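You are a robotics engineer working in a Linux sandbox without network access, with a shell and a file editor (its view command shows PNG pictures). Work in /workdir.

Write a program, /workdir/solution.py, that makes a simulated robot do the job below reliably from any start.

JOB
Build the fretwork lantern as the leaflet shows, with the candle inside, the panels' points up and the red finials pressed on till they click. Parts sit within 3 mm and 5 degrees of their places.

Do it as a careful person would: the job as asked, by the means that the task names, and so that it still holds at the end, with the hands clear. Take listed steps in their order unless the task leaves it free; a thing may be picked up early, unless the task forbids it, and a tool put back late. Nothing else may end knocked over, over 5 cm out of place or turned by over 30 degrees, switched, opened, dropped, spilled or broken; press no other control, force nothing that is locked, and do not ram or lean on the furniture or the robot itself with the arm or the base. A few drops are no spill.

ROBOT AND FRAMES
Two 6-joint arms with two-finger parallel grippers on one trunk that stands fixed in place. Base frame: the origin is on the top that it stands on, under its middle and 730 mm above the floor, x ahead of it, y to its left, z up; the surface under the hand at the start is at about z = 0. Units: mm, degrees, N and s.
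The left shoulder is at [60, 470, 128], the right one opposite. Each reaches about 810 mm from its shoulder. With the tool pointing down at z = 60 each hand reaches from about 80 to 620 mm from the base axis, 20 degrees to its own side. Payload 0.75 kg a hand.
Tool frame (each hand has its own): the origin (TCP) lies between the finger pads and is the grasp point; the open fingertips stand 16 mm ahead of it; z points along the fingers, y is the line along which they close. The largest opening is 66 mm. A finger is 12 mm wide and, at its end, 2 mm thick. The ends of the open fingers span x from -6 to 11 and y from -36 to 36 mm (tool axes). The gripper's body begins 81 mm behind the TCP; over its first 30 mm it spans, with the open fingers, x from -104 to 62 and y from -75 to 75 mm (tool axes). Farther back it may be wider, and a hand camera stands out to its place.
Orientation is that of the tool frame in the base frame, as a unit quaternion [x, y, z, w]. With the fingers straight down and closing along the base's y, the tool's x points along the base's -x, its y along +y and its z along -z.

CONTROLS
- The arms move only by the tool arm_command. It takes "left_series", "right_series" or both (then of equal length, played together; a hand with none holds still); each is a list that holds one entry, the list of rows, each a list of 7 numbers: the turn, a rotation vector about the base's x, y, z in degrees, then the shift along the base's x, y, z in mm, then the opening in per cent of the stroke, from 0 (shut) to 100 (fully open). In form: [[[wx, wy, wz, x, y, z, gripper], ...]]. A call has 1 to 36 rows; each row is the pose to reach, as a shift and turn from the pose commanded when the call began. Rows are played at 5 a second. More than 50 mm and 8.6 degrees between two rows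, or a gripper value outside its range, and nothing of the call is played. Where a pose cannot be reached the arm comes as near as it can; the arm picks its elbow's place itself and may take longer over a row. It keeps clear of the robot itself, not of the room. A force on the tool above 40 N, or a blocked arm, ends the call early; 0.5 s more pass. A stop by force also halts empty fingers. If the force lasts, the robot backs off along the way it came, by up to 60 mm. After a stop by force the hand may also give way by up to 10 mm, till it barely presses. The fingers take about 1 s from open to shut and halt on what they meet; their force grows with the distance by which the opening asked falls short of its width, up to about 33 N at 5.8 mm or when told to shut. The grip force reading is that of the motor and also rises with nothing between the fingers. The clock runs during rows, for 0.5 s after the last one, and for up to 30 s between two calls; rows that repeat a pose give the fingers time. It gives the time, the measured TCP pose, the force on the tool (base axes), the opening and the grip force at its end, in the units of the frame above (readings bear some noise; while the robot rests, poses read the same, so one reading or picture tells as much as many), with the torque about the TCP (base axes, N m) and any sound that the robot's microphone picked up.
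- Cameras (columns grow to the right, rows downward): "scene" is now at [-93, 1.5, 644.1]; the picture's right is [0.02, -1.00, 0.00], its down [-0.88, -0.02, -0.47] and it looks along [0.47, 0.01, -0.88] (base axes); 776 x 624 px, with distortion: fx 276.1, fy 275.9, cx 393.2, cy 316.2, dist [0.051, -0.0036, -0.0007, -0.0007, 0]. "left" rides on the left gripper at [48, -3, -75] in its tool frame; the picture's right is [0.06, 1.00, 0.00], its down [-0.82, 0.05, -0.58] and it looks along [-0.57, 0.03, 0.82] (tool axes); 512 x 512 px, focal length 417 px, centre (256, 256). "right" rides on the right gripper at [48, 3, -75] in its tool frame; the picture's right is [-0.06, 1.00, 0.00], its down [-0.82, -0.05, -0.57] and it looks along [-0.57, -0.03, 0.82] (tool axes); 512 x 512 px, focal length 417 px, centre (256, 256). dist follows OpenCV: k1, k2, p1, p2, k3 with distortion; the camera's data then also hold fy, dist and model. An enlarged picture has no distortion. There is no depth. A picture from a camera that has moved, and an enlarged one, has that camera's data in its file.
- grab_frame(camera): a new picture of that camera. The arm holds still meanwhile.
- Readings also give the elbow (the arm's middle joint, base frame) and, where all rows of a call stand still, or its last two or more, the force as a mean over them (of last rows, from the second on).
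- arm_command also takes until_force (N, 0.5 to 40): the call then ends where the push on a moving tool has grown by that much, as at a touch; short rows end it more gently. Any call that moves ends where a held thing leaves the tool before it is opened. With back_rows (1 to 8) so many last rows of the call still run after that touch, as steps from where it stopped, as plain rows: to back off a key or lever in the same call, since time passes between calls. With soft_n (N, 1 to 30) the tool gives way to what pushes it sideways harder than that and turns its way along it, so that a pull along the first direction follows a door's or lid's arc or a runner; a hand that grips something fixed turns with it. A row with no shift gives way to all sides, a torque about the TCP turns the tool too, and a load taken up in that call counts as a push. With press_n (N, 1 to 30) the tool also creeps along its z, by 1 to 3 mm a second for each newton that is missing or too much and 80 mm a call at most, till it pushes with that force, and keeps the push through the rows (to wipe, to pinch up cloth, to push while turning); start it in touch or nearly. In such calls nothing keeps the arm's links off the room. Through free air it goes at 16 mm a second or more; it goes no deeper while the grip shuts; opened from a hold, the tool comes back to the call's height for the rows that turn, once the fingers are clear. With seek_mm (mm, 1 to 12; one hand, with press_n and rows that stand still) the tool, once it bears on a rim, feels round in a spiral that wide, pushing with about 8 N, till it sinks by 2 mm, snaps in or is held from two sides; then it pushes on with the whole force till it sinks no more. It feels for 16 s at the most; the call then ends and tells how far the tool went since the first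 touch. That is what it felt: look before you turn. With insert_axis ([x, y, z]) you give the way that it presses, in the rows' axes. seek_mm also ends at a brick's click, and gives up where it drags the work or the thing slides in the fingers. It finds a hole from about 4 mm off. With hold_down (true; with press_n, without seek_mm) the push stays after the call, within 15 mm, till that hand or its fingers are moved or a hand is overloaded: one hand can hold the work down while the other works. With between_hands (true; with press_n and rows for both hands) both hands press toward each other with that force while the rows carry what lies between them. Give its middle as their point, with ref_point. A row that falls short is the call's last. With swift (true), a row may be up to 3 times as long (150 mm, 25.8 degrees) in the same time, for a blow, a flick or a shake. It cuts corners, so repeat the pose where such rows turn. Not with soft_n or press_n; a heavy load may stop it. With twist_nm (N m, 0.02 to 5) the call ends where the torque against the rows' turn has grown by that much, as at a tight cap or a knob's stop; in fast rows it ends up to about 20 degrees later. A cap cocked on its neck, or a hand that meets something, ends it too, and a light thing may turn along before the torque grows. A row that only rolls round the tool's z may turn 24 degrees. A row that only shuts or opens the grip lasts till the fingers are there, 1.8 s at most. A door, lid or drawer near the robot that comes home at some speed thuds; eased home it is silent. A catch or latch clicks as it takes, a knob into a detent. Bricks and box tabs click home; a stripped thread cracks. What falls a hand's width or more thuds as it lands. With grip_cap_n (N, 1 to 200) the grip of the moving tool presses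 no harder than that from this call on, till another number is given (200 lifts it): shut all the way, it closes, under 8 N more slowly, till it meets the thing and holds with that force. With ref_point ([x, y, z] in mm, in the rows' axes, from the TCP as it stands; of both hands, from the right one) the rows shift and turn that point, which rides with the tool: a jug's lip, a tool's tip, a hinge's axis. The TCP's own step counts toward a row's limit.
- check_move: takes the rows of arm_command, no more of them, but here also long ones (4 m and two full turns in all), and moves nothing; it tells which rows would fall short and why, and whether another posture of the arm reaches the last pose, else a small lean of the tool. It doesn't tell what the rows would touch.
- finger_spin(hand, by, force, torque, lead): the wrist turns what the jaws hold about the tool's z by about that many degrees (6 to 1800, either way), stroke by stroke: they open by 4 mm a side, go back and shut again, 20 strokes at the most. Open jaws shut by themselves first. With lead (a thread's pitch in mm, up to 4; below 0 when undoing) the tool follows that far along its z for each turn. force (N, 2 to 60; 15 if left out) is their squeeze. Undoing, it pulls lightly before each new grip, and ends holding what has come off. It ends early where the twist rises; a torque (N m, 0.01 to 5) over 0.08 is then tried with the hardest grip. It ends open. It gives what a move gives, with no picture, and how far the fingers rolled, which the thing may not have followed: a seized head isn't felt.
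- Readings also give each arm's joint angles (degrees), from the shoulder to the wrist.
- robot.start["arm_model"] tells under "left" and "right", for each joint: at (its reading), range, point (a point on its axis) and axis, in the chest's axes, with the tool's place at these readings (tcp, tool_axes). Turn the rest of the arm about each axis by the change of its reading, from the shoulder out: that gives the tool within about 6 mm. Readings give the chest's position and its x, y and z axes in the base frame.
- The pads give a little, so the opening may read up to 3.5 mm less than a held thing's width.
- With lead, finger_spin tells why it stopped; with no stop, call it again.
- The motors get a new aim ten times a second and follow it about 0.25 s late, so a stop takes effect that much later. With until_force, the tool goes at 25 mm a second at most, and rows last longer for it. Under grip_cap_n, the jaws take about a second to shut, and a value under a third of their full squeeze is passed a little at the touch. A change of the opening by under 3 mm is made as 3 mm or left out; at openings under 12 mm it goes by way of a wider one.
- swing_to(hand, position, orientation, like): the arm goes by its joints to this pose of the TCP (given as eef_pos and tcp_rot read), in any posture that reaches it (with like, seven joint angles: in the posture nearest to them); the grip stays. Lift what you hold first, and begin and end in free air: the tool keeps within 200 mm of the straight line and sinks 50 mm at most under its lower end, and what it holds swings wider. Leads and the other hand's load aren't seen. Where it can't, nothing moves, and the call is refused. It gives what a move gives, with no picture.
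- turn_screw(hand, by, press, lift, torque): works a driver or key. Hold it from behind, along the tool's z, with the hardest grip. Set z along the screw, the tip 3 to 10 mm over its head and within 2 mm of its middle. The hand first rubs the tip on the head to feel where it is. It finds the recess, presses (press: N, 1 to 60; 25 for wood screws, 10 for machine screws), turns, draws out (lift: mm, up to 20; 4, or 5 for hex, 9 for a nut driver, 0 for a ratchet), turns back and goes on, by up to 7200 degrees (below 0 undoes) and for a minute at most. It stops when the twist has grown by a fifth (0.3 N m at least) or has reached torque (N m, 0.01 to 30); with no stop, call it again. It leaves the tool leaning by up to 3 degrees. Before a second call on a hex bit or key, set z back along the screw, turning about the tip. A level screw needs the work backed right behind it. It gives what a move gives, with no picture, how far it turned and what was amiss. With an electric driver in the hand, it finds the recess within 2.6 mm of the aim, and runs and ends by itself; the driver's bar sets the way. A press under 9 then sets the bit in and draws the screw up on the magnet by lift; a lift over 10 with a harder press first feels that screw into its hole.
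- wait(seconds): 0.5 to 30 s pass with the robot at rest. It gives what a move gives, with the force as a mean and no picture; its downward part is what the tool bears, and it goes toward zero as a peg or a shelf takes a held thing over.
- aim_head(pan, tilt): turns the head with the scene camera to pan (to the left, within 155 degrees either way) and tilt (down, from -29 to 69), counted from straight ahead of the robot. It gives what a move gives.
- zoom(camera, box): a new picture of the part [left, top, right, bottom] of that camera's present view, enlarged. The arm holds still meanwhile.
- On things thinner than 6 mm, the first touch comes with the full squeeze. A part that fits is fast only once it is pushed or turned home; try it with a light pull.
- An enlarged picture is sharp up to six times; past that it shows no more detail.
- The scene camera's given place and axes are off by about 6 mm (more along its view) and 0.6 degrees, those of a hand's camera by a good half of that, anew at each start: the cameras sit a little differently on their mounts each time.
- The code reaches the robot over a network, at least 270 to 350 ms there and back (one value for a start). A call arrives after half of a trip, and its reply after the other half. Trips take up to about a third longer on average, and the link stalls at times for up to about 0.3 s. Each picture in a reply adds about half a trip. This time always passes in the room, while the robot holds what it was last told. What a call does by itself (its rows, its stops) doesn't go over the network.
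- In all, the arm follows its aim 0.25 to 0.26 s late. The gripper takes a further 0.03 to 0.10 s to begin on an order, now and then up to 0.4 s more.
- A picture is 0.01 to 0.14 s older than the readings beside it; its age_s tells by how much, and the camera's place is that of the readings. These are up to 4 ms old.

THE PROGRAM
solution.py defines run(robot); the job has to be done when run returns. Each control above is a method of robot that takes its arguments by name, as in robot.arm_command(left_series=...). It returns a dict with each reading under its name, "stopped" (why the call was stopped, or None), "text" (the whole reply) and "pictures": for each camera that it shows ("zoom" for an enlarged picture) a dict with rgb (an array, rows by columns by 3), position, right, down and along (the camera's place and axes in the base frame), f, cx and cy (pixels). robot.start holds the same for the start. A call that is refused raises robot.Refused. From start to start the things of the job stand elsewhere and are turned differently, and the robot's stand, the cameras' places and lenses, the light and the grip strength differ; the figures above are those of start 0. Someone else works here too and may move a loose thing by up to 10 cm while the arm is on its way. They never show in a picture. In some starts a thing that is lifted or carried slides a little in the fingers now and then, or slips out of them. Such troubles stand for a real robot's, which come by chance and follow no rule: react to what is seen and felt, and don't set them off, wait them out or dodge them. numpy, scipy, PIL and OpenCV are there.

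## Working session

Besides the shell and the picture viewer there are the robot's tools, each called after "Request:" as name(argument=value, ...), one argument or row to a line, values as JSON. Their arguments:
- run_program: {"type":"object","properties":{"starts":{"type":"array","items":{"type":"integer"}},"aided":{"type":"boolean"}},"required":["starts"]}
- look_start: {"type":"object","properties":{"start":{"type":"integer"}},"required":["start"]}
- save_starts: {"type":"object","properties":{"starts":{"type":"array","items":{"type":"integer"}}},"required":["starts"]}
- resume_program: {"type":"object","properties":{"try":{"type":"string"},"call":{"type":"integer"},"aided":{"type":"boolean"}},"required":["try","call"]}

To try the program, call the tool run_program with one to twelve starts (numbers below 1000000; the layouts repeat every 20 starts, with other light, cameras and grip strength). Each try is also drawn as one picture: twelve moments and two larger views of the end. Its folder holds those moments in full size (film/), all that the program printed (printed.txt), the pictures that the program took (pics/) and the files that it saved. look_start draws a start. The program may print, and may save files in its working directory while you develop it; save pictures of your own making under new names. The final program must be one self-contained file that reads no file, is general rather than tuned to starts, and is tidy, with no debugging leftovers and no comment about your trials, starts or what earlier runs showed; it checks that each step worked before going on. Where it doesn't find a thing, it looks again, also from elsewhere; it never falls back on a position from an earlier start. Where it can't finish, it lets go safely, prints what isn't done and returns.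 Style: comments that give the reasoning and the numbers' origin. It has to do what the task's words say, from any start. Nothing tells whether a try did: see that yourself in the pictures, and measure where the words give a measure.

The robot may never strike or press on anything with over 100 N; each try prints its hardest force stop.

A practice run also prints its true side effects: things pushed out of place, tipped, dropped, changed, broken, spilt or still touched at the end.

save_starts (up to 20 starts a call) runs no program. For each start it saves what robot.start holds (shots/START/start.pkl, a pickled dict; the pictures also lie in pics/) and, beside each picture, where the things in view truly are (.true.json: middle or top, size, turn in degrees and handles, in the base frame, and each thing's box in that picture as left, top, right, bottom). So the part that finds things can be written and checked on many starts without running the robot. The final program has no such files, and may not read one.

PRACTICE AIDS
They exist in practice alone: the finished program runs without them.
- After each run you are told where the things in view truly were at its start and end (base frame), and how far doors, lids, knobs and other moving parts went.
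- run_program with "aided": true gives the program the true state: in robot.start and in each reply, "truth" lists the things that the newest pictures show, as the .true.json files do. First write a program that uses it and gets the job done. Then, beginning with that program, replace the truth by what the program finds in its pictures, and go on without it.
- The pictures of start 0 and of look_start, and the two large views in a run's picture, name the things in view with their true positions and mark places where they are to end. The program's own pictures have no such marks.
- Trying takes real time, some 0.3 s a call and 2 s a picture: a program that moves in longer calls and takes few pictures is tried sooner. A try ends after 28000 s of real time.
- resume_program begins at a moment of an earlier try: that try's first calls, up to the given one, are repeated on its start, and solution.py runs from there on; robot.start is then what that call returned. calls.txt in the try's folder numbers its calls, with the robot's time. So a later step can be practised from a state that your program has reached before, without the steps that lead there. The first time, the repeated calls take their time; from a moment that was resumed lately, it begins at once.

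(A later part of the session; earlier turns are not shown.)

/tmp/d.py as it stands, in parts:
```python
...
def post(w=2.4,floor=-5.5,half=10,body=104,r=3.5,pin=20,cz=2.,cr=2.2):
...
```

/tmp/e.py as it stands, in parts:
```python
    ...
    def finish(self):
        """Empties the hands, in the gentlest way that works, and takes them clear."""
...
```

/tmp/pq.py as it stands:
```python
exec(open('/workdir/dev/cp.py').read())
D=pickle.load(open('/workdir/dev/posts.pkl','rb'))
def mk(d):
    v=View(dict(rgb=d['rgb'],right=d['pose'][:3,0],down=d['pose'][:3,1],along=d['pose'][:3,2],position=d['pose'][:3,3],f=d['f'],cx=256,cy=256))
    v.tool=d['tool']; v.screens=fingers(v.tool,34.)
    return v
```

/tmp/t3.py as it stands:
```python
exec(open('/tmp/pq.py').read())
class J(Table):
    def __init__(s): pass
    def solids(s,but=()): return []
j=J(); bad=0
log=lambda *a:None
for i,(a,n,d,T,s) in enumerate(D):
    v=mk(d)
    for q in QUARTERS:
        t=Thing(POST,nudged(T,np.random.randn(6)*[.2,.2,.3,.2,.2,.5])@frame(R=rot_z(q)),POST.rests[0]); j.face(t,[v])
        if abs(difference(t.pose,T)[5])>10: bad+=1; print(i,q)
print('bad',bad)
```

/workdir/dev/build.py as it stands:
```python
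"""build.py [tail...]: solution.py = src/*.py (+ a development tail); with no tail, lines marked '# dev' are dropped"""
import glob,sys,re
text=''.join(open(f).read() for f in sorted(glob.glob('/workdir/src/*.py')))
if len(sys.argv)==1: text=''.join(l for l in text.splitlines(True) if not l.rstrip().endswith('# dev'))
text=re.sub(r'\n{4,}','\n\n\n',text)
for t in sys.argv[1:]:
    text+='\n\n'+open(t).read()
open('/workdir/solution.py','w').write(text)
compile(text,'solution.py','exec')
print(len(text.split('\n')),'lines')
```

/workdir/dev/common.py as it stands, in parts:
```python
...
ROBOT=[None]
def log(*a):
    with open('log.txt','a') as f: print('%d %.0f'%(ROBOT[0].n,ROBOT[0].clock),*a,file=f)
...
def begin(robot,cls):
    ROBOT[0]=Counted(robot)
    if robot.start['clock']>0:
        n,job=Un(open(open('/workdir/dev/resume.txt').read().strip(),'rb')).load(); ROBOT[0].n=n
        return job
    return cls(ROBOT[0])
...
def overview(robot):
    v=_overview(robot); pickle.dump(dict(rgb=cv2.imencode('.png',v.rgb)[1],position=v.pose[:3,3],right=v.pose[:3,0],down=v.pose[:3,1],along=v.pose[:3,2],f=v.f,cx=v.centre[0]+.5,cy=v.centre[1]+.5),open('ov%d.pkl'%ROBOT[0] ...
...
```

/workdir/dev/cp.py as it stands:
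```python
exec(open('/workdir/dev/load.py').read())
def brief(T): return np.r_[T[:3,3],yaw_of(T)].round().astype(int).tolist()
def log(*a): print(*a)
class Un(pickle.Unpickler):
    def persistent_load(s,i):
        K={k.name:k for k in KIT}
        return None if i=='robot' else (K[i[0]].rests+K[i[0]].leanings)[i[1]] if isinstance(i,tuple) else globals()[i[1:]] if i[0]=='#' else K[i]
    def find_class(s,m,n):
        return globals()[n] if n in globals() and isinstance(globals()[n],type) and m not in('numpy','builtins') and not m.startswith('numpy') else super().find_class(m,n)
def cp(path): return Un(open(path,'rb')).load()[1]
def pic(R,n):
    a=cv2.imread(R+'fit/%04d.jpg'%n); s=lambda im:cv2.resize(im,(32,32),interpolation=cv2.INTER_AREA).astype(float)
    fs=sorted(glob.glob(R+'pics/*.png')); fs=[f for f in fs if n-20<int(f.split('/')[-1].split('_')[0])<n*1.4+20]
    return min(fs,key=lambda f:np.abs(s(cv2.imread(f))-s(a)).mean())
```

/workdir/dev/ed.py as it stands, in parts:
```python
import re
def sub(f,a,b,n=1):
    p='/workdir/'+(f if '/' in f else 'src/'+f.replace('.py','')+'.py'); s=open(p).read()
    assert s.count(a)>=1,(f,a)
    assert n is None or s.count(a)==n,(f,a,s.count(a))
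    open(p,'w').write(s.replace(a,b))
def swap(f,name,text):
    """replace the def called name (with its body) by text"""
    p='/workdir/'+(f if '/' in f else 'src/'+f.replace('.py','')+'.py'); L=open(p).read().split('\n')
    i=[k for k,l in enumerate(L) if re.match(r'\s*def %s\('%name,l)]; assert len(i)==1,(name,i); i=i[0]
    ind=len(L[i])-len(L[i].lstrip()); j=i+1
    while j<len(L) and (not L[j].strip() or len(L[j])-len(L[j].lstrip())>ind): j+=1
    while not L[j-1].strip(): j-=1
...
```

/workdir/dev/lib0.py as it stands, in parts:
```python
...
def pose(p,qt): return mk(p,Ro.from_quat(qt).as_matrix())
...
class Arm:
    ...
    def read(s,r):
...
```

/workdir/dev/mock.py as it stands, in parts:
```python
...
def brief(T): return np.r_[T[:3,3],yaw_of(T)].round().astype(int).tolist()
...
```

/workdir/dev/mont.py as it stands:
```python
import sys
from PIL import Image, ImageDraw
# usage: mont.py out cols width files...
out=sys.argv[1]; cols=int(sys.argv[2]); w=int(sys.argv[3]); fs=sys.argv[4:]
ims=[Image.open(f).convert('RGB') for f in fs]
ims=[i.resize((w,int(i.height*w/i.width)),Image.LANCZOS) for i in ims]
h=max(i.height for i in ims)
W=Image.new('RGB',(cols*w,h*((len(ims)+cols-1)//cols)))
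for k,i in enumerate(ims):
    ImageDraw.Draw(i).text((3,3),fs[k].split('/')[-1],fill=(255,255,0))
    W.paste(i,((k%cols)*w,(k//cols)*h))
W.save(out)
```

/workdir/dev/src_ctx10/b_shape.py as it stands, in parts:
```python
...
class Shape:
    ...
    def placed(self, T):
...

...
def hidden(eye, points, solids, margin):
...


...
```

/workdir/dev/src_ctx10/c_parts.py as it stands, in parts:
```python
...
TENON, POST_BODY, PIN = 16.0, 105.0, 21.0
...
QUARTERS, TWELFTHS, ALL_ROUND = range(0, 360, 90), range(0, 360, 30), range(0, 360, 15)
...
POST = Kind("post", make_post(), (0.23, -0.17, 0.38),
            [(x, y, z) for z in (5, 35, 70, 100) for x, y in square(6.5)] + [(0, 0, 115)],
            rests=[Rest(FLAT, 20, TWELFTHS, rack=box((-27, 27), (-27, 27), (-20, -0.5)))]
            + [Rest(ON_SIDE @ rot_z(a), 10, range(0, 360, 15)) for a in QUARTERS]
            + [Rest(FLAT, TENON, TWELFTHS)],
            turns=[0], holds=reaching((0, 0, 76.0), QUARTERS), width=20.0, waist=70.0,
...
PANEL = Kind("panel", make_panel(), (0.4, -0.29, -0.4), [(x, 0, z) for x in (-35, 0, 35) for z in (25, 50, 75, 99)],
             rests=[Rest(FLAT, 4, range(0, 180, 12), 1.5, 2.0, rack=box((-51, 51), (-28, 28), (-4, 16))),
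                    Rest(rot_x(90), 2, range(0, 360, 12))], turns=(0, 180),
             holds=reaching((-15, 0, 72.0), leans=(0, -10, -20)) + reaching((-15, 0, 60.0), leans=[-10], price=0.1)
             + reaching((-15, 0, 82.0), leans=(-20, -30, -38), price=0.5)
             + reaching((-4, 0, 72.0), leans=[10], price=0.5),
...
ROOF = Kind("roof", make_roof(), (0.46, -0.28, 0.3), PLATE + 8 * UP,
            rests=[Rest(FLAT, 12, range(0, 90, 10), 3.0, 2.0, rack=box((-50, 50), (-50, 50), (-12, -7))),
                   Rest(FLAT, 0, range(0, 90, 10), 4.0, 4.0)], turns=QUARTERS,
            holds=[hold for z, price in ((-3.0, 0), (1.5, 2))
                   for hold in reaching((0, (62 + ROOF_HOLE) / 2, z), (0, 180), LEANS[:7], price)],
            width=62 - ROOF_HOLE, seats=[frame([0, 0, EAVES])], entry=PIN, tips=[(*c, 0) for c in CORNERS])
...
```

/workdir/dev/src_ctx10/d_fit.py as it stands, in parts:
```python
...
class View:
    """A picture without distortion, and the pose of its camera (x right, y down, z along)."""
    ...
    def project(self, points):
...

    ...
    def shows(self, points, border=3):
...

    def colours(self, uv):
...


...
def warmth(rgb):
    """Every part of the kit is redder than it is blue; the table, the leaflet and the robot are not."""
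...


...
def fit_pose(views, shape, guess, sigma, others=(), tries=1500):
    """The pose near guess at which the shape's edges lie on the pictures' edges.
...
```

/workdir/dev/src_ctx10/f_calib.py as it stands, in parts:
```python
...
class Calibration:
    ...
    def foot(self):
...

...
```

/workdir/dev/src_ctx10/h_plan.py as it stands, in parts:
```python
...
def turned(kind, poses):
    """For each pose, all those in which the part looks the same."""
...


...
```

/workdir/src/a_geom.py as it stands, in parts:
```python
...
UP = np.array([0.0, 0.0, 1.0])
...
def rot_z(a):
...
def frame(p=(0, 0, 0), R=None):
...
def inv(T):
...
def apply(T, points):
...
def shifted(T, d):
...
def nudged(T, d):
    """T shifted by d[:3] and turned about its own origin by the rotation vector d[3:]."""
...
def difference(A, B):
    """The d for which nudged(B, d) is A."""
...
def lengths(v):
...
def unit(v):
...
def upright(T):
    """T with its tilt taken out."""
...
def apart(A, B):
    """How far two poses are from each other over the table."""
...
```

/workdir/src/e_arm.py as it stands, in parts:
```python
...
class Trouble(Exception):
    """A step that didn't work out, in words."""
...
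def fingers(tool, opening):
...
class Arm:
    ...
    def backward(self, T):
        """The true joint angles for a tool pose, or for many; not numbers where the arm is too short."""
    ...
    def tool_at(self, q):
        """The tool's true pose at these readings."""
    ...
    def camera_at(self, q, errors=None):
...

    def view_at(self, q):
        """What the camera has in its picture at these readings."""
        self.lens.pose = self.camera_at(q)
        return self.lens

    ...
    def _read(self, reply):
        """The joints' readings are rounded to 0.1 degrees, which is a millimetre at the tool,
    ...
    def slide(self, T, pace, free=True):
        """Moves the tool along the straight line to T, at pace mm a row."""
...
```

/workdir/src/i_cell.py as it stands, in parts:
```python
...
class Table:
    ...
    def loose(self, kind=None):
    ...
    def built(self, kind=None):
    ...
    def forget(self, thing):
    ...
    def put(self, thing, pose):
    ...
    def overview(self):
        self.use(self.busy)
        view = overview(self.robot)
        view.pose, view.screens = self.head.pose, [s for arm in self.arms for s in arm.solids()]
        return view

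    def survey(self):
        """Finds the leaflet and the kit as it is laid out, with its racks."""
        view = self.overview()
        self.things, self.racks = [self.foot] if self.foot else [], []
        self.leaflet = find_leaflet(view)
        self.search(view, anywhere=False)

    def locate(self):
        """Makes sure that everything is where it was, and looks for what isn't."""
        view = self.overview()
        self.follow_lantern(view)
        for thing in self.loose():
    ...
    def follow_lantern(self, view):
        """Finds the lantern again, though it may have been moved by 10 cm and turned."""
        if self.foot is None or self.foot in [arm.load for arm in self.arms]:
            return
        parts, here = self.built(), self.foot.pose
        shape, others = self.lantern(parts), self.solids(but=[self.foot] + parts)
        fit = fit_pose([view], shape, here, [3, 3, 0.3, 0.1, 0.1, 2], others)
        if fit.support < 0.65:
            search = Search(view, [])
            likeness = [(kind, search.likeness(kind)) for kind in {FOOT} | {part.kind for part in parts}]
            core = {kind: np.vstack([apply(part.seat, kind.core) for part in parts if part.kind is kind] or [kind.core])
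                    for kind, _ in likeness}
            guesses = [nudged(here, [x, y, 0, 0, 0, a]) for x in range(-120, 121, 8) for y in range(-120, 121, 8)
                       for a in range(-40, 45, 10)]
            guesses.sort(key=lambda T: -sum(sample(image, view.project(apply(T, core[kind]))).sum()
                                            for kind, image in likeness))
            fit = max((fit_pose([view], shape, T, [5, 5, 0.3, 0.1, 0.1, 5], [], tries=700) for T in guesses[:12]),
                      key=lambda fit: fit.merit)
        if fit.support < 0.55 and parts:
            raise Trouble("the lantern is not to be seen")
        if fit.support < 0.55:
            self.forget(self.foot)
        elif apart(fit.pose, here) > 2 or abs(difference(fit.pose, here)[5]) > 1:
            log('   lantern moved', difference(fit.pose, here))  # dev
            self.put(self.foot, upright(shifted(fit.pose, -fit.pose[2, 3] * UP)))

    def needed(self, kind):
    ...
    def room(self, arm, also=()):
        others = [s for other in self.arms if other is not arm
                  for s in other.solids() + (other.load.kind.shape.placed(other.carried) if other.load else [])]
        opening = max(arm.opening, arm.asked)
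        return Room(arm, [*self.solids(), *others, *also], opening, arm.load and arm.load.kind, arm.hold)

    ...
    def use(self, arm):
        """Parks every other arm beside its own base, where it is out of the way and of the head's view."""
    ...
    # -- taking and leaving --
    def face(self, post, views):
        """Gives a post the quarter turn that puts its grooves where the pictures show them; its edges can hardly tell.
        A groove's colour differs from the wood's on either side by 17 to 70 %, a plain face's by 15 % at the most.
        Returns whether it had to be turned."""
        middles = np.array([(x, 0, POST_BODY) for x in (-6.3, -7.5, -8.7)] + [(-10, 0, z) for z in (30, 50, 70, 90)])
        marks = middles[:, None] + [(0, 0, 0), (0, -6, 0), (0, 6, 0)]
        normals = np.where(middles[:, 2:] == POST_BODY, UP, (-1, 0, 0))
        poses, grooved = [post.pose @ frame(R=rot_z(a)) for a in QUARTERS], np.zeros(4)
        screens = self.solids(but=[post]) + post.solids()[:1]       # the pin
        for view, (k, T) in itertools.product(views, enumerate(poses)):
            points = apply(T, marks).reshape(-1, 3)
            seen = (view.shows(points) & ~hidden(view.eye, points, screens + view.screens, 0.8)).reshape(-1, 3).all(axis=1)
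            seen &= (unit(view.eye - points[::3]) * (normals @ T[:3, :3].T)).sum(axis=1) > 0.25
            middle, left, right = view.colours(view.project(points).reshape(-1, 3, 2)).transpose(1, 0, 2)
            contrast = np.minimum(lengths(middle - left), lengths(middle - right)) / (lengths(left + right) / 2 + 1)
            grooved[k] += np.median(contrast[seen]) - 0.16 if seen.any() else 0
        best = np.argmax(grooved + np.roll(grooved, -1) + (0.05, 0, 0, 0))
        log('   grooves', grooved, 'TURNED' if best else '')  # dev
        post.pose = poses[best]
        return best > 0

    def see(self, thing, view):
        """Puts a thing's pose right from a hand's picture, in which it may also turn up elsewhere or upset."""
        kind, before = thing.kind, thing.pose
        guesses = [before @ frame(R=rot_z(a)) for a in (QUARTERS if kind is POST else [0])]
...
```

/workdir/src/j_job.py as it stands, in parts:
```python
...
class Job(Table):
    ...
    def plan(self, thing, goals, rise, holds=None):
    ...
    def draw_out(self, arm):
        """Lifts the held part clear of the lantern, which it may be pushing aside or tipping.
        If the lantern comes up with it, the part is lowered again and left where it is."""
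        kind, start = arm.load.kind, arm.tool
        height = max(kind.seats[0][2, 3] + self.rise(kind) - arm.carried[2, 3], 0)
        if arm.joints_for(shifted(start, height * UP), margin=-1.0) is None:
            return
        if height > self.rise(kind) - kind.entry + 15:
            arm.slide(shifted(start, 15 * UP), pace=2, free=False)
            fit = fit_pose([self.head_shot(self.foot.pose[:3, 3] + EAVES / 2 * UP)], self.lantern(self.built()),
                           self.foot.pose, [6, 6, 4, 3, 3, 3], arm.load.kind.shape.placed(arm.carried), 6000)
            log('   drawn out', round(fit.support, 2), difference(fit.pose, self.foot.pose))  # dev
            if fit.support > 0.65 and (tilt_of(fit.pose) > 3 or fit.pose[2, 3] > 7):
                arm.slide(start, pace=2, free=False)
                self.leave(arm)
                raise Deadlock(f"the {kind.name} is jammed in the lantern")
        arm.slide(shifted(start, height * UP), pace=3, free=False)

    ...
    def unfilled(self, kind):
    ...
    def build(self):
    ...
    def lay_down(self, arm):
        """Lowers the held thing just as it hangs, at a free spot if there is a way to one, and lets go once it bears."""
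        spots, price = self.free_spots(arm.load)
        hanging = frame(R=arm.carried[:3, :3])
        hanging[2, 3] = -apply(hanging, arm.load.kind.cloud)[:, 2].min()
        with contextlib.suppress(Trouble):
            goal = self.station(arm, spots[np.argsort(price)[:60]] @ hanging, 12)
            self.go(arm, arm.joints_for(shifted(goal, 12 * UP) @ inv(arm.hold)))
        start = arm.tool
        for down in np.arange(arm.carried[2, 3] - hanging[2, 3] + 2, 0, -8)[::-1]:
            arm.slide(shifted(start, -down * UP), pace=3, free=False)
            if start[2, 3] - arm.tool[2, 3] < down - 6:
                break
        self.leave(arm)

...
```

Request:
resume_program(
  try="045_start90",
  call=228,
)

```text
start 90: the program ran to its end; ended at 1329 s after 367 calls; force stops 0; side effects: none; picture: runs/046_start90/film.png
truly, at the start (base frame, mm): lantern foot middle [246.0, 8.0, 11.0], turned -93.0 degrees; grooved post middle [173.0, 336.0, 75.0], turned 0.0 degrees; fretwork panel middle [303.0, 322.0, 56.0], turned 0.0 degrees; grooved post middle [173.0, 282.0, 75.0], turned 90.0 degrees; fretwork panel middle [303.0, 268.0, 56.0], turned 0.0 degrees; grooved post middle [173.0, 228.0, 75.0], turned -90.0 degrees; fretwork panel middle [303.0, 218.0, 56.0], turned 0.0 degrees; grooved post middle [173.0, 174.0, 75.0], turned 0.0 degrees; fretwork panel middle [303.0, 168.0, 56.0], turned 0.0 degrees; brass candle cup middle [42.0, -166.0, 7.0], turned -49.0 degrees; votive candle middle [383.0, 9.0, 20.0], turned 137.0 degrees; lantern roof middle [348.0, -155.0, 17.0], turned -90.0 degrees; brass cowl middle [207.0, -284.0, 20.0], turned -100.0 degrees; wooden finial middle [230.0, -186.0, 12.0], turned 90.0 degrees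; wooden finial middle [116.0, 14.0, 12.0], turned -22.0 degrees; wooden finial middle [76.0, -34.0, 12.0], turned 59.0 degrees
truly, at the end (base frame, mm): lantern foot middle [262.0, 45.0, 11.0], turned -109.0 degrees; grooved post middle [203.0, 16.0, 77.0], turned 162.0 degrees; grooved post middle [234.0, 103.0, 77.0], turned 71.0 degrees; grooved post middle [290.0, -14.0, 77.0], turned -109.0 degrees; fretwork panel middle [218.0, 61.0, 74.0], turned -109.0 degrees; fretwork panel middle [247.0, 1.0, 74.0], turned 160.0 degrees; votive candle middle [261.0, 45.0, 40.0], turned 132.0 degrees; lantern roof middle [262.0, 45.0, 132.0], turned -19.0 degrees; brass cowl middle [263.0, 44.0, 150.0], turned -75.0 degrees; wooden finial middle [290.0, -14.0, 149.0], turned 56.0 degrees; wooden finial middle [321.0, 73.0, 149.0], turned -57.0 degrees; wooden finial middle [203.0, 16.0, 149.0], turned 68.0 degrees; wooden finial middle [234.0, 103.0, 149.0], turned 157.0 degrees
The lantern is built.
```

```bash
cd /workdir; grep grooves runs/046_start90/log.txt; grep "^122[01] " runs/045_start90/plays.txt; grep -n "panel direct" runs/045_start90/log.txt | tail -2; sed -n 1,3p runs/045_start90/calls.txt; grep -n "^122[0-5]" runs/045_start90/calls.txt | cut -c1-150
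cat > /tmp/t_jam.py <<'EOF'
def run(robot):
    job=begin(robot,Job); ROBOT[0].n=1221
    rows=[l.split() for l in open('/workdir/runs/045_start90/plays.txt')]
    for arm in job.arms:
        r=[l for l in rows if int(l[1])==arm.side and int(l[0])<=1221][-1]
        arm.aim=np.array(r[2:8],float); arm._read(robot.start)
    arm=job.arms[0]; arm.asked=0.; job.lookout=job.arms[1]
    place=job.unfilled(PANEL)[0]
    job.put(job.foot,nudged(job.foot.pose,[-22.4,-46,0,0,0,12.5]))
    thing=min(job.loose(PANEL),key=lambda t:abs(t.pose[1,3]-PY))
    thing.home=thing.pose; thing.pose=shifted(job.foot.pose@place,7*UP); arm.load=thing; arm.hold=inv(arm.tool)@thing.pose
    log('hold',brief(arm.hold))
    job.finish(); log('END cpu',time.process_time())
EOF
```

```text
230 527    grooves [-0.15  0.    0.42 -0.14] TURNED
249 560    grooves [ 0.4   0.37 -0.1  -0.31] 
251 567    grooves [ 0.    0.15 -0.09 -0.14] 
271 605    grooves [ 0.    0.21 -0.28 -0.17] 
1221 -1 67.289 13.761 96.524 14.43 52.301 -38.221 67.277 13.64 96.544 14.5 52.2 -38.1 0.4 1.7 9.4 -0.05 0.08 -0.09
506:829 1594 panel direct left 0.6 lean 0 [313.7, 216.5, 4.7, 2.2, -0.4, -0.8] [213.3, 23.9, 22.0, -0.0, -0.0, -101.1]
653:1053 1986 panel direct left 0.9 lean 10 [313.9, 216.5, 4.7, 2.5, -0.3, -0.9] [203.6, 1.1, 22.0, -0.0, -0.0, -97.5]
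1 1.3 s aim_head
2 1.6 s grab_frame
3 2.9 s swing_to
1220:1220 2269.8 s zoom
1221:1221 2274.1 s arm_command
1222:1222 2274.4 s grab_frame
1223:1223 2274.9 s zoom
1224:1224 2275.4 s zoom
1225:1225 2284.6 s arm_command
```

```bash
cd /workdir; sed -i 's/PY/216.5/' /tmp/t_jam.py; cp /tmp/t_jam.py dev/t_jam.py; python3 dev/build.py dev/common.py dev/t_jam.py;  echo /workdir/runs/045_start90/cp_install8.pkl > dev/resume.txt
```

```text
2441 lines
```

Request:
resume_program(
  try="045_start90",
  call=1221,
)

```text
start 90: the program ran to its end; ended at 2318 s after 14 calls; force stops 1, the hardest at 40 N; side effects: none; picture: runs/047_start90/film.png
truly, at the start (base frame, mm): lantern foot middle [246.0, 8.0, 11.0], turned -93.0 degrees; grooved post middle [173.0, 336.0, 75.0], turned 0.0 degrees; fretwork panel middle [303.0, 322.0, 56.0], turned 0.0 degrees; grooved post middle [173.0, 282.0, 75.0], turned 90.0 degrees; fretwork panel middle [303.0, 268.0, 56.0], turned 0.0 degrees; grooved post middle [173.0, 228.0, 75.0], turned -90.0 degrees; fretwork panel middle [303.0, 218.0, 56.0], turned 0.0 degrees; grooved post middle [173.0, 174.0, 75.0], turned 0.0 degrees; fretwork panel middle [303.0, 168.0, 56.0], turned 0.0 degrees; brass candle cup middle [42.0, -166.0, 7.0], turned -49.0 degrees; votive candle middle [383.0, 9.0, 20.0], turned 137.0 degrees; lantern roof middle [348.0, -155.0, 17.0], turned -90.0 degrees; brass cowl middle [207.0, -284.0, 20.0], turned -100.0 degrees; wooden finial middle [230.0, -186.0, 12.0], turned 90.0 degrees; wooden finial middle [116.0, 14.0, 12.0], turned -22.0 degrees; wooden finial middle [76.0, -34.0, 12.0], turned 59.0 degrees
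truly, at the end (base frame, mm): lantern foot middle [251.0, 19.0, 11.0], turned -101.0 degrees; grooved post middle [197.0, -17.0, 77.0], turned 169.0 degrees; fretwork panel middle [296.0, 10.0, 74.0], turned 78.0 degrees; grooved post middle [215.0, 74.0, 77.0], turned 169.0 degrees; fretwork panel middle [261.0, 65.0, 74.0], turned -12.0 degrees; grooved post middle [287.0, -35.0, 77.0], turned -101.0 degrees; fretwork panel middle [312.0, 197.0, 62.0], turned 175.0 degrees; grooved post middle [306.0, 56.0, 77.0], turned -11.0 degrees; fretwork panel middle [303.0, 166.0, 64.0], turned 1.0 degrees; brass candle cup middle [251.0, 20.0, 24.0], turned -46.0 degrees; votive candle middle [251.0, 21.0, 40.0], turned 143.0 degrees; lantern roof middle [348.0, -155.0, 17.0], turned -90.0 degrees; brass cowl middle [207.0, -284.0, 20.0], turned -100.0 degrees; wooden finial middle [230.0, -186.0, 12.0], turned 90.0 degrees; wooden finial middle [421.0, 304.0, 12.0], turned -23.0 degrees; wooden finial middle [76.0, -34.0, 12.0], turned 59.0 degrees
Not yet built in: panel (2), roof (1), finial (4), cowl (1)
```

```bash
cd /workdir; cut -c1-220 runs/047_start90/log.txt
```

```text
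1221 0 hold [63.3, 3.2, 88.5, -171.8, 2.9, 44.8]
1234 2294    lantern moved [10.72 22.13  0.45 -0.02 -0.14 -5.17]
1234 2294    found panel 0 [308.0, 194.5, 2.9, 0.0, 0.0, -11.6]
1235 2318 END cpu 19.360348306
```

View /workdir/runs/047_start90/film.png

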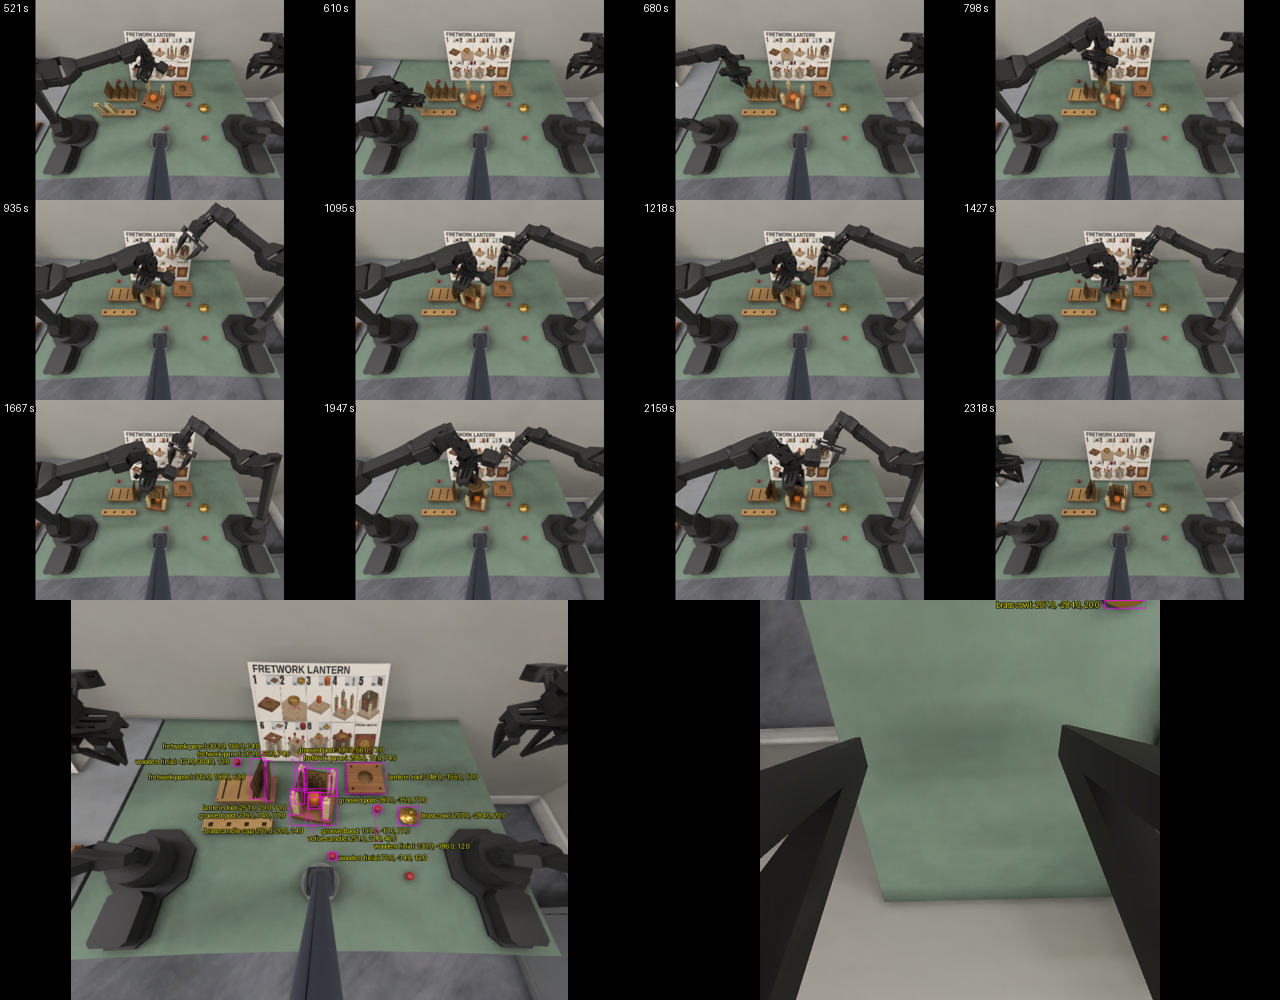

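```bash
cd /workdir; cat > dev/t_inj.py <<'EOF'
def run(robot):
    job=begin(robot,Job)
    see,lower=Job.see,Job.lower; done=set()
    def see2(s,thing,view):
        see(s,thing,view)
        if thing.kind is POST and 'post' not in done and thing.rest.rack and not thing.seat:
            s.wrong=thing
    take=Job.take
    def take2(s,plan,lift):
        ok=take(s,plan,lift)
        if ok and plan.thing.kind is POST and 'post' not in done:
            done.add('post'); plan.arm.hold=plan.arm.hold@frame(R=rot_z(90)); log('INJECT wrong quarter')
        return ok
    def lower2(s,arm,place,goal):
        k=arm.load.kind
        if k in(PANEL,ROOF) and k.name not in done:
            done.add(k.name); arm.slide(shifted(goal,(60 if k is PANEL else 2)*UP)@inv(arm.hold),pace=3,free=False); raise Trouble('INJECTED')
        return lower(s,arm,place,goal)
    Job.take,Job.lower=take2,lower2
    try: job.build()
    finally:
        job.finish(); log('END cpu',time.process_time())
EOF
python3 dev/build.py dev/common.py dev/t_inj.py;  echo /workdir/runs/045_start90/cp_install4.pkl > dev/resume.txt
```

```text
2450 lines
```

Request:
resume_program(
  try="045_start90",
  call=228,
)

```text
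start 90: the program ran to its end; ended at 1308 s after 413 calls; force stops 0; side effects: none; picture: runs/048_start90/film.png
truly, at the start (base frame, mm): lantern foot middle [246.0, 8.0, 11.0], turned -93.0 degrees; grooved post middle [173.0, 336.0, 75.0], turned 0.0 degrees; fretwork panel middle [303.0, 322.0, 56.0], turned 0.0 degrees; grooved post middle [173.0, 282.0, 75.0], turned 90.0 degrees; fretwork panel middle [303.0, 268.0, 56.0], turned 0.0 degrees; grooved post middle [173.0, 228.0, 75.0], turned -90.0 degrees; fretwork panel middle [303.0, 218.0, 56.0], turned 0.0 degrees; grooved post middle [173.0, 174.0, 75.0], turned 0.0 degrees; fretwork panel middle [303.0, 168.0, 56.0], turned 0.0 degrees; brass candle cup middle [42.0, -166.0, 7.0], turned -49.0 degrees; votive candle middle [383.0, 9.0, 20.0], turned 137.0 degrees; lantern roof middle [348.0, -155.0, 17.0], turned -90.0 degrees; brass cowl middle [207.0, -284.0, 20.0], turned -100.0 degrees; wooden finial middle [230.0, -186.0, 12.0], turned 90.0 degrees; wooden finial middle [116.0, 14.0, 12.0], turned -22.0 degrees; wooden finial middle [76.0, -34.0, 12.0], turned 59.0 degrees
truly, at the end (base frame, mm): lantern foot middle [262.0, 45.0, 11.0], turned -109.0 degrees; grooved post middle [204.0, 16.0, 77.0], turned 161.0 degrees; fretwork panel middle [306.0, 29.0, 74.0], turned 71.0 degrees; grooved post middle [233.0, 103.0, 77.0], turned 71.0 degrees; fretwork panel middle [276.0, 88.0, 74.0], turned -20.0 degrees; grooved post middle [290.0, -14.0, 77.0], turned -109.0 degrees; fretwork panel middle [218.0, 59.0, 74.0], turned -109.0 degrees; grooved post middle [320.0, 73.0, 77.0], turned -19.0 degrees; fretwork panel middle [247.0, 1.0, 74.0], turned 161.0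 degrees; brass candle cup middle [262.0, 45.0, 24.0], turned -54.0 degrees; votive candle middle [261.0, 44.0, 40.0], turned 132.0 degrees; lantern roof middle [348.0, -152.0, 17.0], turned -89.0 degrees; brass cowl middle [207.0, -284.0, 20.0], turned -100.0 degrees; wooden finial middle [230.0, -186.0, 12.0], turned 90.0 degrees; wooden finial middle [421.0, 304.0, 12.0], turned -23.0 degrees; wooden finial middle [76.0, -34.0, 12.0], turned 59.0 degrees
Trouble: the post doesn't sit in its place.
Trouble: INJECTED.
Trouble: INJECTED.
Trouble: the lantern is not to be seen.
Trouble: the lantern is not to be seen.
Trouble: the lantern is not to be seen.
Trouble: the lantern is not to be seen.
Trouble: the lantern is not to be seen.
Trouble: the lantern is not to be seen.
Trouble: the lantern is not to be seen.
Not yet built in: roof (1), finial (4), cowl (1)
```

```bash
cd /workdir; grep -n "INJECT\|TROUBLE\|drawn out\|grooves\|direct\|RELAY\|lantern moved\|checkpoint" runs/048_start90/log.txt | cut -c1-200; ls runs/048_start90/ov*; sed -n '/^def overview/,/^def [a-z]/p' src/g_survey.py | head -30
```

```text
1:228 0 post direct left 0.1 lean 0 [184.5, 281.0, 20.0, -0.2, -0.4, 89.7] [242.6, 101.0, 22.0, 0.0, 0.0, 70.0]
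3:230 527    grooves [ 0.    0.4  -0.14 -0.15] 
6:235 537 INJECT wrong quarter
17:258 577    grooves [ 0.66 -0.14 -0.14  0.43] TURNED
19:262 588    grooves [0.42 0.   0.   0.4 ] TURNED
20:263 588 TROUBLE the post doesn't sit in its place
21:272 592 post direct left 0.1 lean 0 [242.0, 101.0, 22.4, 0.1, -0.3, -20.0] [242.1, 101.0, 22.0, 0.0, 0.0, 70.2]
23:274 602    grooves [ 0.28  0.   -0.13 -0.11] 
41:311 663    grooves [ 0.78  0.   -0.14 -0.3 ] 
42:311 663 checkpoint install5
43:311 663 post direct left 0.5 lean 10 [185.1, 334.8, 19.9, -0.0, -0.2, -0.9] [211.0, 14.6, 22.0, 0.0, 0.0, 160.1]
45:314 673    grooves [ 0.03 -0.06 -0.14 -0.11] 
55:336 716    grooves [ 0.    0.33 -0.29 -0.23] 
56:336 716 checkpoint install6
57:336 716 panel direct left 0.7 lean 10 [314.3, 316.6, 3.8, -2.9, 0.4, -0.5] [313.1, 26.4, 22.0, 0.0, 0.0, 70.1]
81:373 796 TROUBLE INJECTED
82:376 800    drawn out 0.93 [-0.1  -0.13  0.77  0.02 -0.16 -0.12]
102:410 864 checkpoint install7
103:410 864 panel direct left 0.3 lean 0 [311.9, 265.8, 4.9, 1.9, 0.8, -0.5] [285.4, 85.5, 22.0, 0.0, 0.0, -19.8]
125:443 940 checkpoint install8
126:443 940 panel direct left 0.3 lean 10 [311.9, 216.3, 4.5, 2.1, 0.5, -0.6] [226.6, 57.9, 22.0, -0.0, -0.0, -109.9]
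155:485 1029 checkpoint install9
156:485 1029 panel direct left 0.7 lean 10 [309.9, 166.0, 5.3, 2.1, 0.7, -0.6] [254.2, -1.0, 22.0, 0.0, 0.0, 160.1]
187:529 1125 checkpoint install10
188:529 1125 roof direct right 0.3 lean 10 [352.7, -158.5, 12.4, -0.4, 0.0, 179.2] [269.9, 42.3, 127.0, -0.0, -0.0, -109.9]
199:550 1176 TROUBLE INJECTED
200:554 1182    drawn out 0.86 [ 0.08  0.   -0.07  0.72 -0.34  0.14]
201:562 1186 TROUBLE the lantern is not to be seen
202:572 1199 TROUBLE the lantern is not to be seen
203:582 1211 TROUBLE the lantern is not to be seen
204:592 1224 TROUBLE the lantern is not to be seen
205:602 1237 TROUBLE the lantern is not to be seen
206:612 1250 TROUBLE the lantern is not to be seen
207:622 1262 TROUBLE the lantern is not to be seen
runs/048_start90/ov272.pkl
runs/048_start90/ov386.pkl
runs/048_start90/ov562.pkl
runs/048_start90/ov572.pkl
runs/048_start90/ov582.pkl
runs/048_start90/ov592.pkl
runs/048_start90/ov602.pkl
runs/048_start90/ov612.pkl
runs/048_start90/ov622.pkl
runs/048_start90/ov632.pkl
def overview(robot):
    """One sharp picture of the whole table, pieced together from enlargements of the head's view."""
    whole = robot.grab_frame(camera="scene")["pictures"]["scene"]
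    plain = View(whole)
    corners = np.array(list(itertools.product(TABLE_X, TABLE_Y, (0, 60))))
    uv = np.clip(plain.project(corners), 0, plain.size)
    low, high = uv.min(axis=0), uv.max(axis=0)
    scale = 1050 / plain.f                              # about 1.5 pixels a millimetre
    size = np.round((high - low) * scale).astype(int)
    centre = (plain.centre + 0.5 - low) * scale
    canvas = np.zeros((size[1], size[0], 3), np.uint8)
    # The boxes are given in the distorted picture, where the table looks up to 6 % larger.
    low, high = (np.clip(plain.centre + (k - plain.centre) * 1.06, 0, plain.size) for k in (low, high))
    cell, tint = (high - low) / (3, 2), None
    for i, j in ((1, 0), (1, 1), (0, 0), (0, 1), (2, 0), (2, 1))[::-1]:
        crop = np.clip([low + cell * (i - 0.04, j - 0.04), low + cell * (i + 1.04, j + 1.04)], 0, plain.size)
        tile = View(robot.zoom(camera="scene", box=crop.ravel().tolist())["pictures"]["zoom"])
        tint = table_colour(tile) if tint is None else tint
        even = np.clip(tile.rgb * (tint / table_colour(tile)), 0, 255).astype(np.uint8)     # each has its own exposure
        k = 1050 / tile.f
        cv2.warpAffine(even, np.c_[k * np.eye(2), centre - 0.5 - k * tile.centre], tuple(size), canvas,
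                       cv2.INTER_CUBIC, cv2.BORDER_TRANSPARENT)
    return View({**whole, "rgb": canvas, "f": 1050.0, "cx": centre[0], "cy": centre[1]})


def sample(image, uv):
```

```bash
cd /workdir; python3 dev/mont.py /tmp/m.png 3 500 runs/048_start90/fit/0314.jpg runs/048_start90/fit/0274.jpg $(ls runs/048_start90/fit/033[4-6].jpg | tail -1); ls runs/048_start90/pics | head -50 | tr '\n' ' '
```

```text
266_zoom.json 266_zoom.png 268_left.json 268_left.png 273_left.json 273_left.png 275_left.json 275_left.png 276_zoom.json 276_zoom.png 282_left.json 282_left.png 283_zoom.json 283_zoom.png 285_left.json 285_left.png 286_zoom.json 286_zoom.png 291_left.json 291_left.png 292_zoom.json 292_zoom.png 296_left.json 296_left.png 297_zoom.json 297_zoom.png 301_left.json 301_left.png 302_zoom.json 302_zoom.png 303_zoom.json 303_zoom.png 306_scene.json 306_scene.png 307_zoom.json 307_zoom.png 308_zoom.json 308_zoom.png 309_zoom.json 309_zoom.png 310_zoom.json 310_zoom.png 311_zoom.json 311_zoom.png 312_zoom.json 312_zoom.png 314_left.json 314_left.png 319_left.json 319_left.png 
```

View /tmp/m.png

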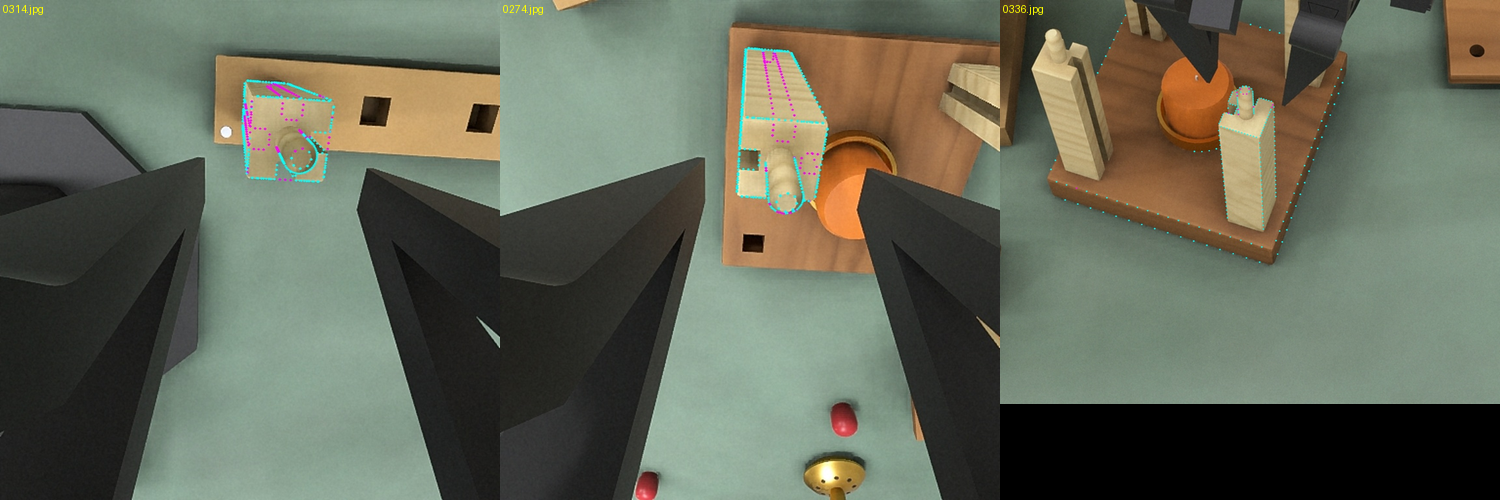

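```bash
cd /workdir; cat > /tmp/t4.py <<'EOF'
exec(open('/tmp/pq.py').read())
import json
# add the weak case
j=cp('/workdir/runs/048_start90/cp_install5.pkl'); R='/workdir/runs/048_start90/'
p=json.load(open(R+'pics/314_left.json')); p['rgb']=cv2.imread(R+'pics/314_left.png')[...,::-1].copy()
a=cv2.resize(cv2.imread(R+'fit/0314.jpg'),(32,32),interpolation=cv2.INTER_AREA).astype(float)
f=min(glob.glob(R+'pics/*_left.png'),key=lambda f:np.abs(cv2.resize(cv2.imread(f),(32,32),interpolation=cv2.INTER_AREA)-a).mean())
p=json.load(open(f[:-3]+'json')); p['rgb']=cv2.imread(f)[...,::-1].copy()
arm=j.arms[0]; v=View(p); q=arm.backward(v.pose@inv(arm.mount)); v.pose=arm.camera_at(q); v.tool=arm.tool_at(q); v.screens=fingers(v.tool,34.)
fit=fit_pose([v],POST.shape,frame([185,335,20]),[3,3,.8,1,1,3],j.racks,2500)
if len(D)==153:
    D.append(('048_start90',314,dict(rgb=v.rgb,pose=v.pose,tool=v.tool,f=v.f),fit.pose,fit.support)); pickle.dump(D,open('/workdir/dev/posts.pkl','wb'))
middles = np.array([(x, 0, POST_BODY) for x in (-6.3, -7.5, -8.7)] + [(-10, 0, z) for z in (30, 50, 70, 90)])
marks = middles[:, None] + [(0, 0, 0), (0, -6, 0), (0, 6, 0)]
normals = np.where(middles[:, 2:] == POST_BODY, UP, (-1, 0, 0))
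for kw in (0,1,2,3):
  for agg in (np.median,np.mean):
    C=[]
    for a,n,d,P,s in D:
        view=mk(d); c=[]
        for q in QUARTERS:
            T=P@frame(R=rot_z(q)); points = apply(T, marks).reshape(-1, 3)
            seen = (view.shows(points) & ~hidden(view.eye, points, POST.shape.placed(P)[:1] + view.screens, 0.8)).reshape(-1, 3).all(axis=1)
            seen &= (unit(view.eye - points[::3]) * (normals @ T[:3, :3].T)).sum(axis=1) > 0.25
            col=view.colours(view.project(points).reshape(-1, 3, 2))
            look=np.stack([np.log(col.sum(axis=2)+10),kw*warmth(col)],axis=2)
            k=lengths(look[:,1:]-look[:,:1]).min(axis=1)
            c.append(agg(k[seen]) if seen.any() else np.nan)
        C.append(c)
    C=np.array(C)
    print(kw,agg.__name__,np.sort(C[:,:2].ravel())[:6].round(2),np.nanmedian(C[:,:2]).round(2),'flat',-np.sort(-C[:,2:].ravel())[:6].round(2),C[-1].round(2))
EOF
python3 /tmp/t4.py
```

```text
0 median [0.02 0.05 0.11 0.14 0.23 0.53] 0.76 flat [0.18 0.15 0.15 0.13 0.13 0.11] [0.11 0.02 0.02 0.05]
0 mean [0.02 0.05 0.11 0.14 0.23 0.51] 0.73 flat [0.17 0.16 0.15 0.13 0.12 0.11] [0.11 0.02 0.02 0.05]
1 median [0.11 0.22 0.23 0.23 0.24 0.53] 0.76 flat [0.18 0.15 0.15 0.13 0.13 0.11] [0.23 0.11 0.02 0.05]
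1 mean [0.11 0.22 0.23 0.23 0.24 0.52] 0.73 flat [0.17 0.16 0.15 0.13 0.12 0.12] [0.23 0.11 0.02 0.05]
2 median [0.18 0.28 0.37 0.41 0.44 0.54] 0.76 flat [0.18 0.15 0.15 0.13 0.13 0.13] [0.41 0.18 0.02 0.05]
2 mean [0.18 0.28 0.37 0.41 0.44 0.52] 0.74 flat [0.18 0.16 0.15 0.13 0.13 0.12] [0.41 0.18 0.02 0.05]
3 median [0.25 0.34 0.54 0.54 0.55 0.56] 0.77 flat [0.18 0.17 0.16 0.15 0.13 0.13] [0.59 0.25 0.02 0.05]
3 mean [0.25 0.34 0.53 0.54 0.55 0.56] 0.74 flat [0.18 0.17 0.15 0.15 0.13 0.13] [0.59 0.25 0.02 0.05]
```

```bash
cd /workdir; cat > /tmp/e.py <<'EOF'
exec(open('/workdir/dev/ed.py').read())
swap('i_cell','face','''
    def face(self, post, views):
        """Gives a post the quarter turn that puts its grooves where the pictures show them; its edges can hardly tell.
        A groove is darker than the wood on either side, or the table shows through it: its contrast is 0.25 or more,
        and that of a plain face 0.18 at the most. Returns whether the post had to be turned."""
        middles = np.array([(x, 0, POST_BODY) for x in (-6.3, -7.5, -8.7)] + [(-10, 0, z) for z in (30, 50, 70, 90)])
        marks = (middles[:, None] + [(0, 0, 0), (0, -6, 0), (0, 6, 0)]).reshape(-1, 3)
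        normals = np.where(middles[:, 2:] == POST_BODY, UP, (-1, 0, 0))
        poses, grooved = [post.pose @ frame(R=rot_z(a)) for a in QUARTERS], np.zeros(4)
        screens = self.solids(but=[post]) + post.solids()[:1]       # the last is its pin
        for view, (k, T) in itertools.product(views, enumerate(poses)):
            points = apply(T, marks)
            clear = view.shows(points) & ~hidden(view.eye, points, screens + view.screens, 0.8)
            facing = (unit(view.eye - points[::3]) * (normals @ T[:3, :3].T)).sum(axis=1) > 0.25
            seen = facing & clear.reshape(-1, 3).all(axis=1)
            colours = view.colours(view.project(points).reshape(-1, 3, 2))
            looks = np.dstack([np.log(colours.sum(axis=2) + 10), 3 * warmth(colours)])
            contrast = lengths(looks[:, 1:] - looks[:, :1]).min(axis=1)
            grooved[k] += np.median(contrast[seen]) - 0.22 if seen.any() else 0
        best = np.argmax(grooved + np.roll(grooved, -1) + (0.05, 0, 0, 0))
        log('   grooves', grooved, 'TURNED' if best else '')  # dev
        post.pose = poses[best]
        return best > 0
''')
sub('i_cell','''        view = overview(self.robot)
        view.pose, view.screens = self.head.pose, [s for arm in self.arms for s in arm.solids()]
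        return view
''','''        view = overview(self.robot)
        view.pose, view.screens = self.head.pose, [s for arm in self.arms for s in arm.solids() + arm.load_solids()]
        return view
''')
sub('i_cell','''        view = self.overview()
        self.follow_lantern(view)
''','''        view = self.overview()
        if not self.follow_lantern(view):
            self.use(None)          # a hand and what it holds may hide it
            view = self.overview()
            if not self.follow_lantern(view):
                if self.built():
                    raise Trouble("the lantern is not to be seen")
                self.forget(self.foot)
''')
sub('i_cell','''        """Finds the lantern again, though it may have been moved by 10 cm and turned."""
        if self.foot is None or self.foot in [arm.load for arm in self.arms]:
            return
''','''        """Finds the lantern again, though it may have been moved by 10 cm and turned. Returns False if it can't."""
        if self.foot is None or self.foot in [arm.load for arm in self.arms]:
            return True
''')
sub('i_cell','''        if fit.support < 0.55 and parts:
            raise Trouble("the lantern is not to be seen")
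        if fit.support < 0.55:
            self.forget(self.foot)
        elif apart(fit.pose, here) > 2 or abs(difference(fit.pose, here)[5]) > 1:
            log('   lantern moved', difference(fit.pose, here))  # dev
            self.put(self.foot, upright(shifted(fit.pose, -fit.pose[2, 3] * UP)))
''','''        log('   lantern', round(fit.support, 2), fit.count, difference(fit.pose, here))  # dev
        if fit.support < 0.55 or fit.count < 60:
            return False
        if apart(fit.pose, here) > 2 or abs(difference(fit.pose, here)[5]) > 1:
            self.put(self.foot, upright(shifted(fit.pose, -fit.pose[2, 3] * UP)))
        return True
''')
sub('i_cell','''        others = [s for other in self.arms if other is not arm
                  for s in other.solids() + (other.load.kind.shape.placed(other.carried) if other.load else [])]
''','''        others = [s for other in self.arms if other is not arm for s in other.solids() + other.load_solids()]
''')
sub('e_arm','''    def view_at(self, q):
''','''    def load_solids(self):
        return self.load.kind.shape.placed(self.carried) if self.load else []

    def view_at(self, q):
''')
sub('j_job','arm.load.kind.shape.placed(arm.carried), 6000)','arm.load_solids(), 6000)')
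sub('j_job','''        """Lowers the held thing just as it hangs, at a free spot if there is a way to one, and lets go once it bears."""''','''        """Lowers the held thing as it hangs, at a free spot if there is a way to one, and lets go once it bears."""''')
EOF
python3 /tmp/e.py; python3 dev/build.py && python3 dev/lint.py -a; python3 /tmp/t3.py; sed -i "s/done=set()/done={'post','panel'}/" dev/t_inj.py; python3 dev/build.py dev/common.py dev/t_inj.py;  echo /workdir/runs/048_start90/cp_install10.pkl > dev/resume.txt; grep -c . runs/048_start90/calls.txt; sed -n 529p runs/048_start90/calls.txt
```

```text
2338 lines
attribute? 136 hull.equations
attribute? 137 hull.simplices
attribute? 2310 contextlib.suppress
attribute? 136 hull.equations
unused: []
long: []
bad 0
2459 lines
641
529 1126.4 s zoom
```

Request:
resume_program(
  try="048_start90",
  call=529,
)

```text
start 90: the program ran to its end; ended at 1523 s after 200 calls; force stops 0; side effects: none; picture: runs/049_start90/film.png
truly, at the start (base frame, mm): lantern foot middle [246.0, 8.0, 11.0], turned -93.0 degrees; grooved post middle [173.0, 336.0, 75.0], turned 0.0 degrees; fretwork panel middle [303.0, 322.0, 56.0], turned 0.0 degrees; grooved post middle [173.0, 282.0, 75.0], turned 90.0 degrees; fretwork panel middle [303.0, 268.0, 56.0], turned 0.0 degrees; grooved post middle [173.0, 228.0, 75.0], turned -90.0 degrees; fretwork panel middle [303.0, 218.0, 56.0], turned 0.0 degrees; grooved post middle [173.0, 174.0, 75.0], turned 0.0 degrees; fretwork panel middle [303.0, 168.0, 56.0], turned 0.0 degrees; brass candle cup middle [42.0, -166.0, 7.0], turned -49.0 degrees; votive candle middle [383.0, 9.0, 20.0], turned 137.0 degrees; lantern roof middle [348.0, -155.0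, 17.0], turned -90.0 degrees; brass cowl middle [207.0, -284.0, 20.0], turned -100.0 degrees; wooden finial middle [230.0, -186.0, 12.0], turned 90.0 degrees; wooden finial middle [116.0, 14.0, 12.0], turned -22.0 degrees; wooden finial middle [76.0, -34.0, 12.0], turned 59.0 degrees
truly, at the end (base frame, mm): lantern foot middle [258.0, 46.0, 11.0], turned -109.0 degrees; grooved post middle [129.0, 41.0, 18.0], turned -19.0 degrees; fretwork panel middle [301.0, 30.0, 74.0], turned 71.0 degrees; grooved post middle [152.0, 112.0, 18.0], turned 161.0 degrees; fretwork panel middle [273.0, 90.0, 74.0], turned -19.0 degrees; grooved post middle [286.0, -13.0, 77.0], turned -109.0 degrees; fretwork panel middle [175.0, 80.0, 36.0], turned -117.0 degrees; grooved post middle [316.0, 74.0, 77.0], turned -19.0 degrees; fretwork panel middle [240.0, 3.0, 74.0], turned 161.0 degrees; brass candle cup middle [259.0, 45.0, 24.0], turned -53.0 degrees; votive candle middle [258.0, 45.0, 40.0], turned 133.0 degrees; lantern roof middle [380.0, -35.0, 14.0], turned -1.0 degrees; brass cowl middle [207.0, -284.0, 20.0], turned -100.0 degrees; wooden finial middle [230.0, -186.0, 12.0], turned 90.0 degrees; wooden finial middle [421.0, 304.0, 12.0], turned -23.0 degrees; wooden finial middle [76.0, -34.0, 12.0], turned 59.0 degrees
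Trouble: the lantern isn't where it was.
Trouble: the lantern isn't where it was.
Trouble: the lantern isn't where it was.
Trouble: the lantern isn't where it was.
Trouble: the right arm was stopped: stopped in row 27 (right hand): the held thing left the tool; the commanded pose is now the measured one.
Trouble: the right arm was stopped: stopped in row 20 (right hand): the held thing left the tool; the commanded pose is now the measured one.
Trouble: the lantern isn't where it was.
Trouble: the lantern isn't where it was.
Not yet built in: roof (1), finial (4), cowl (1)
```

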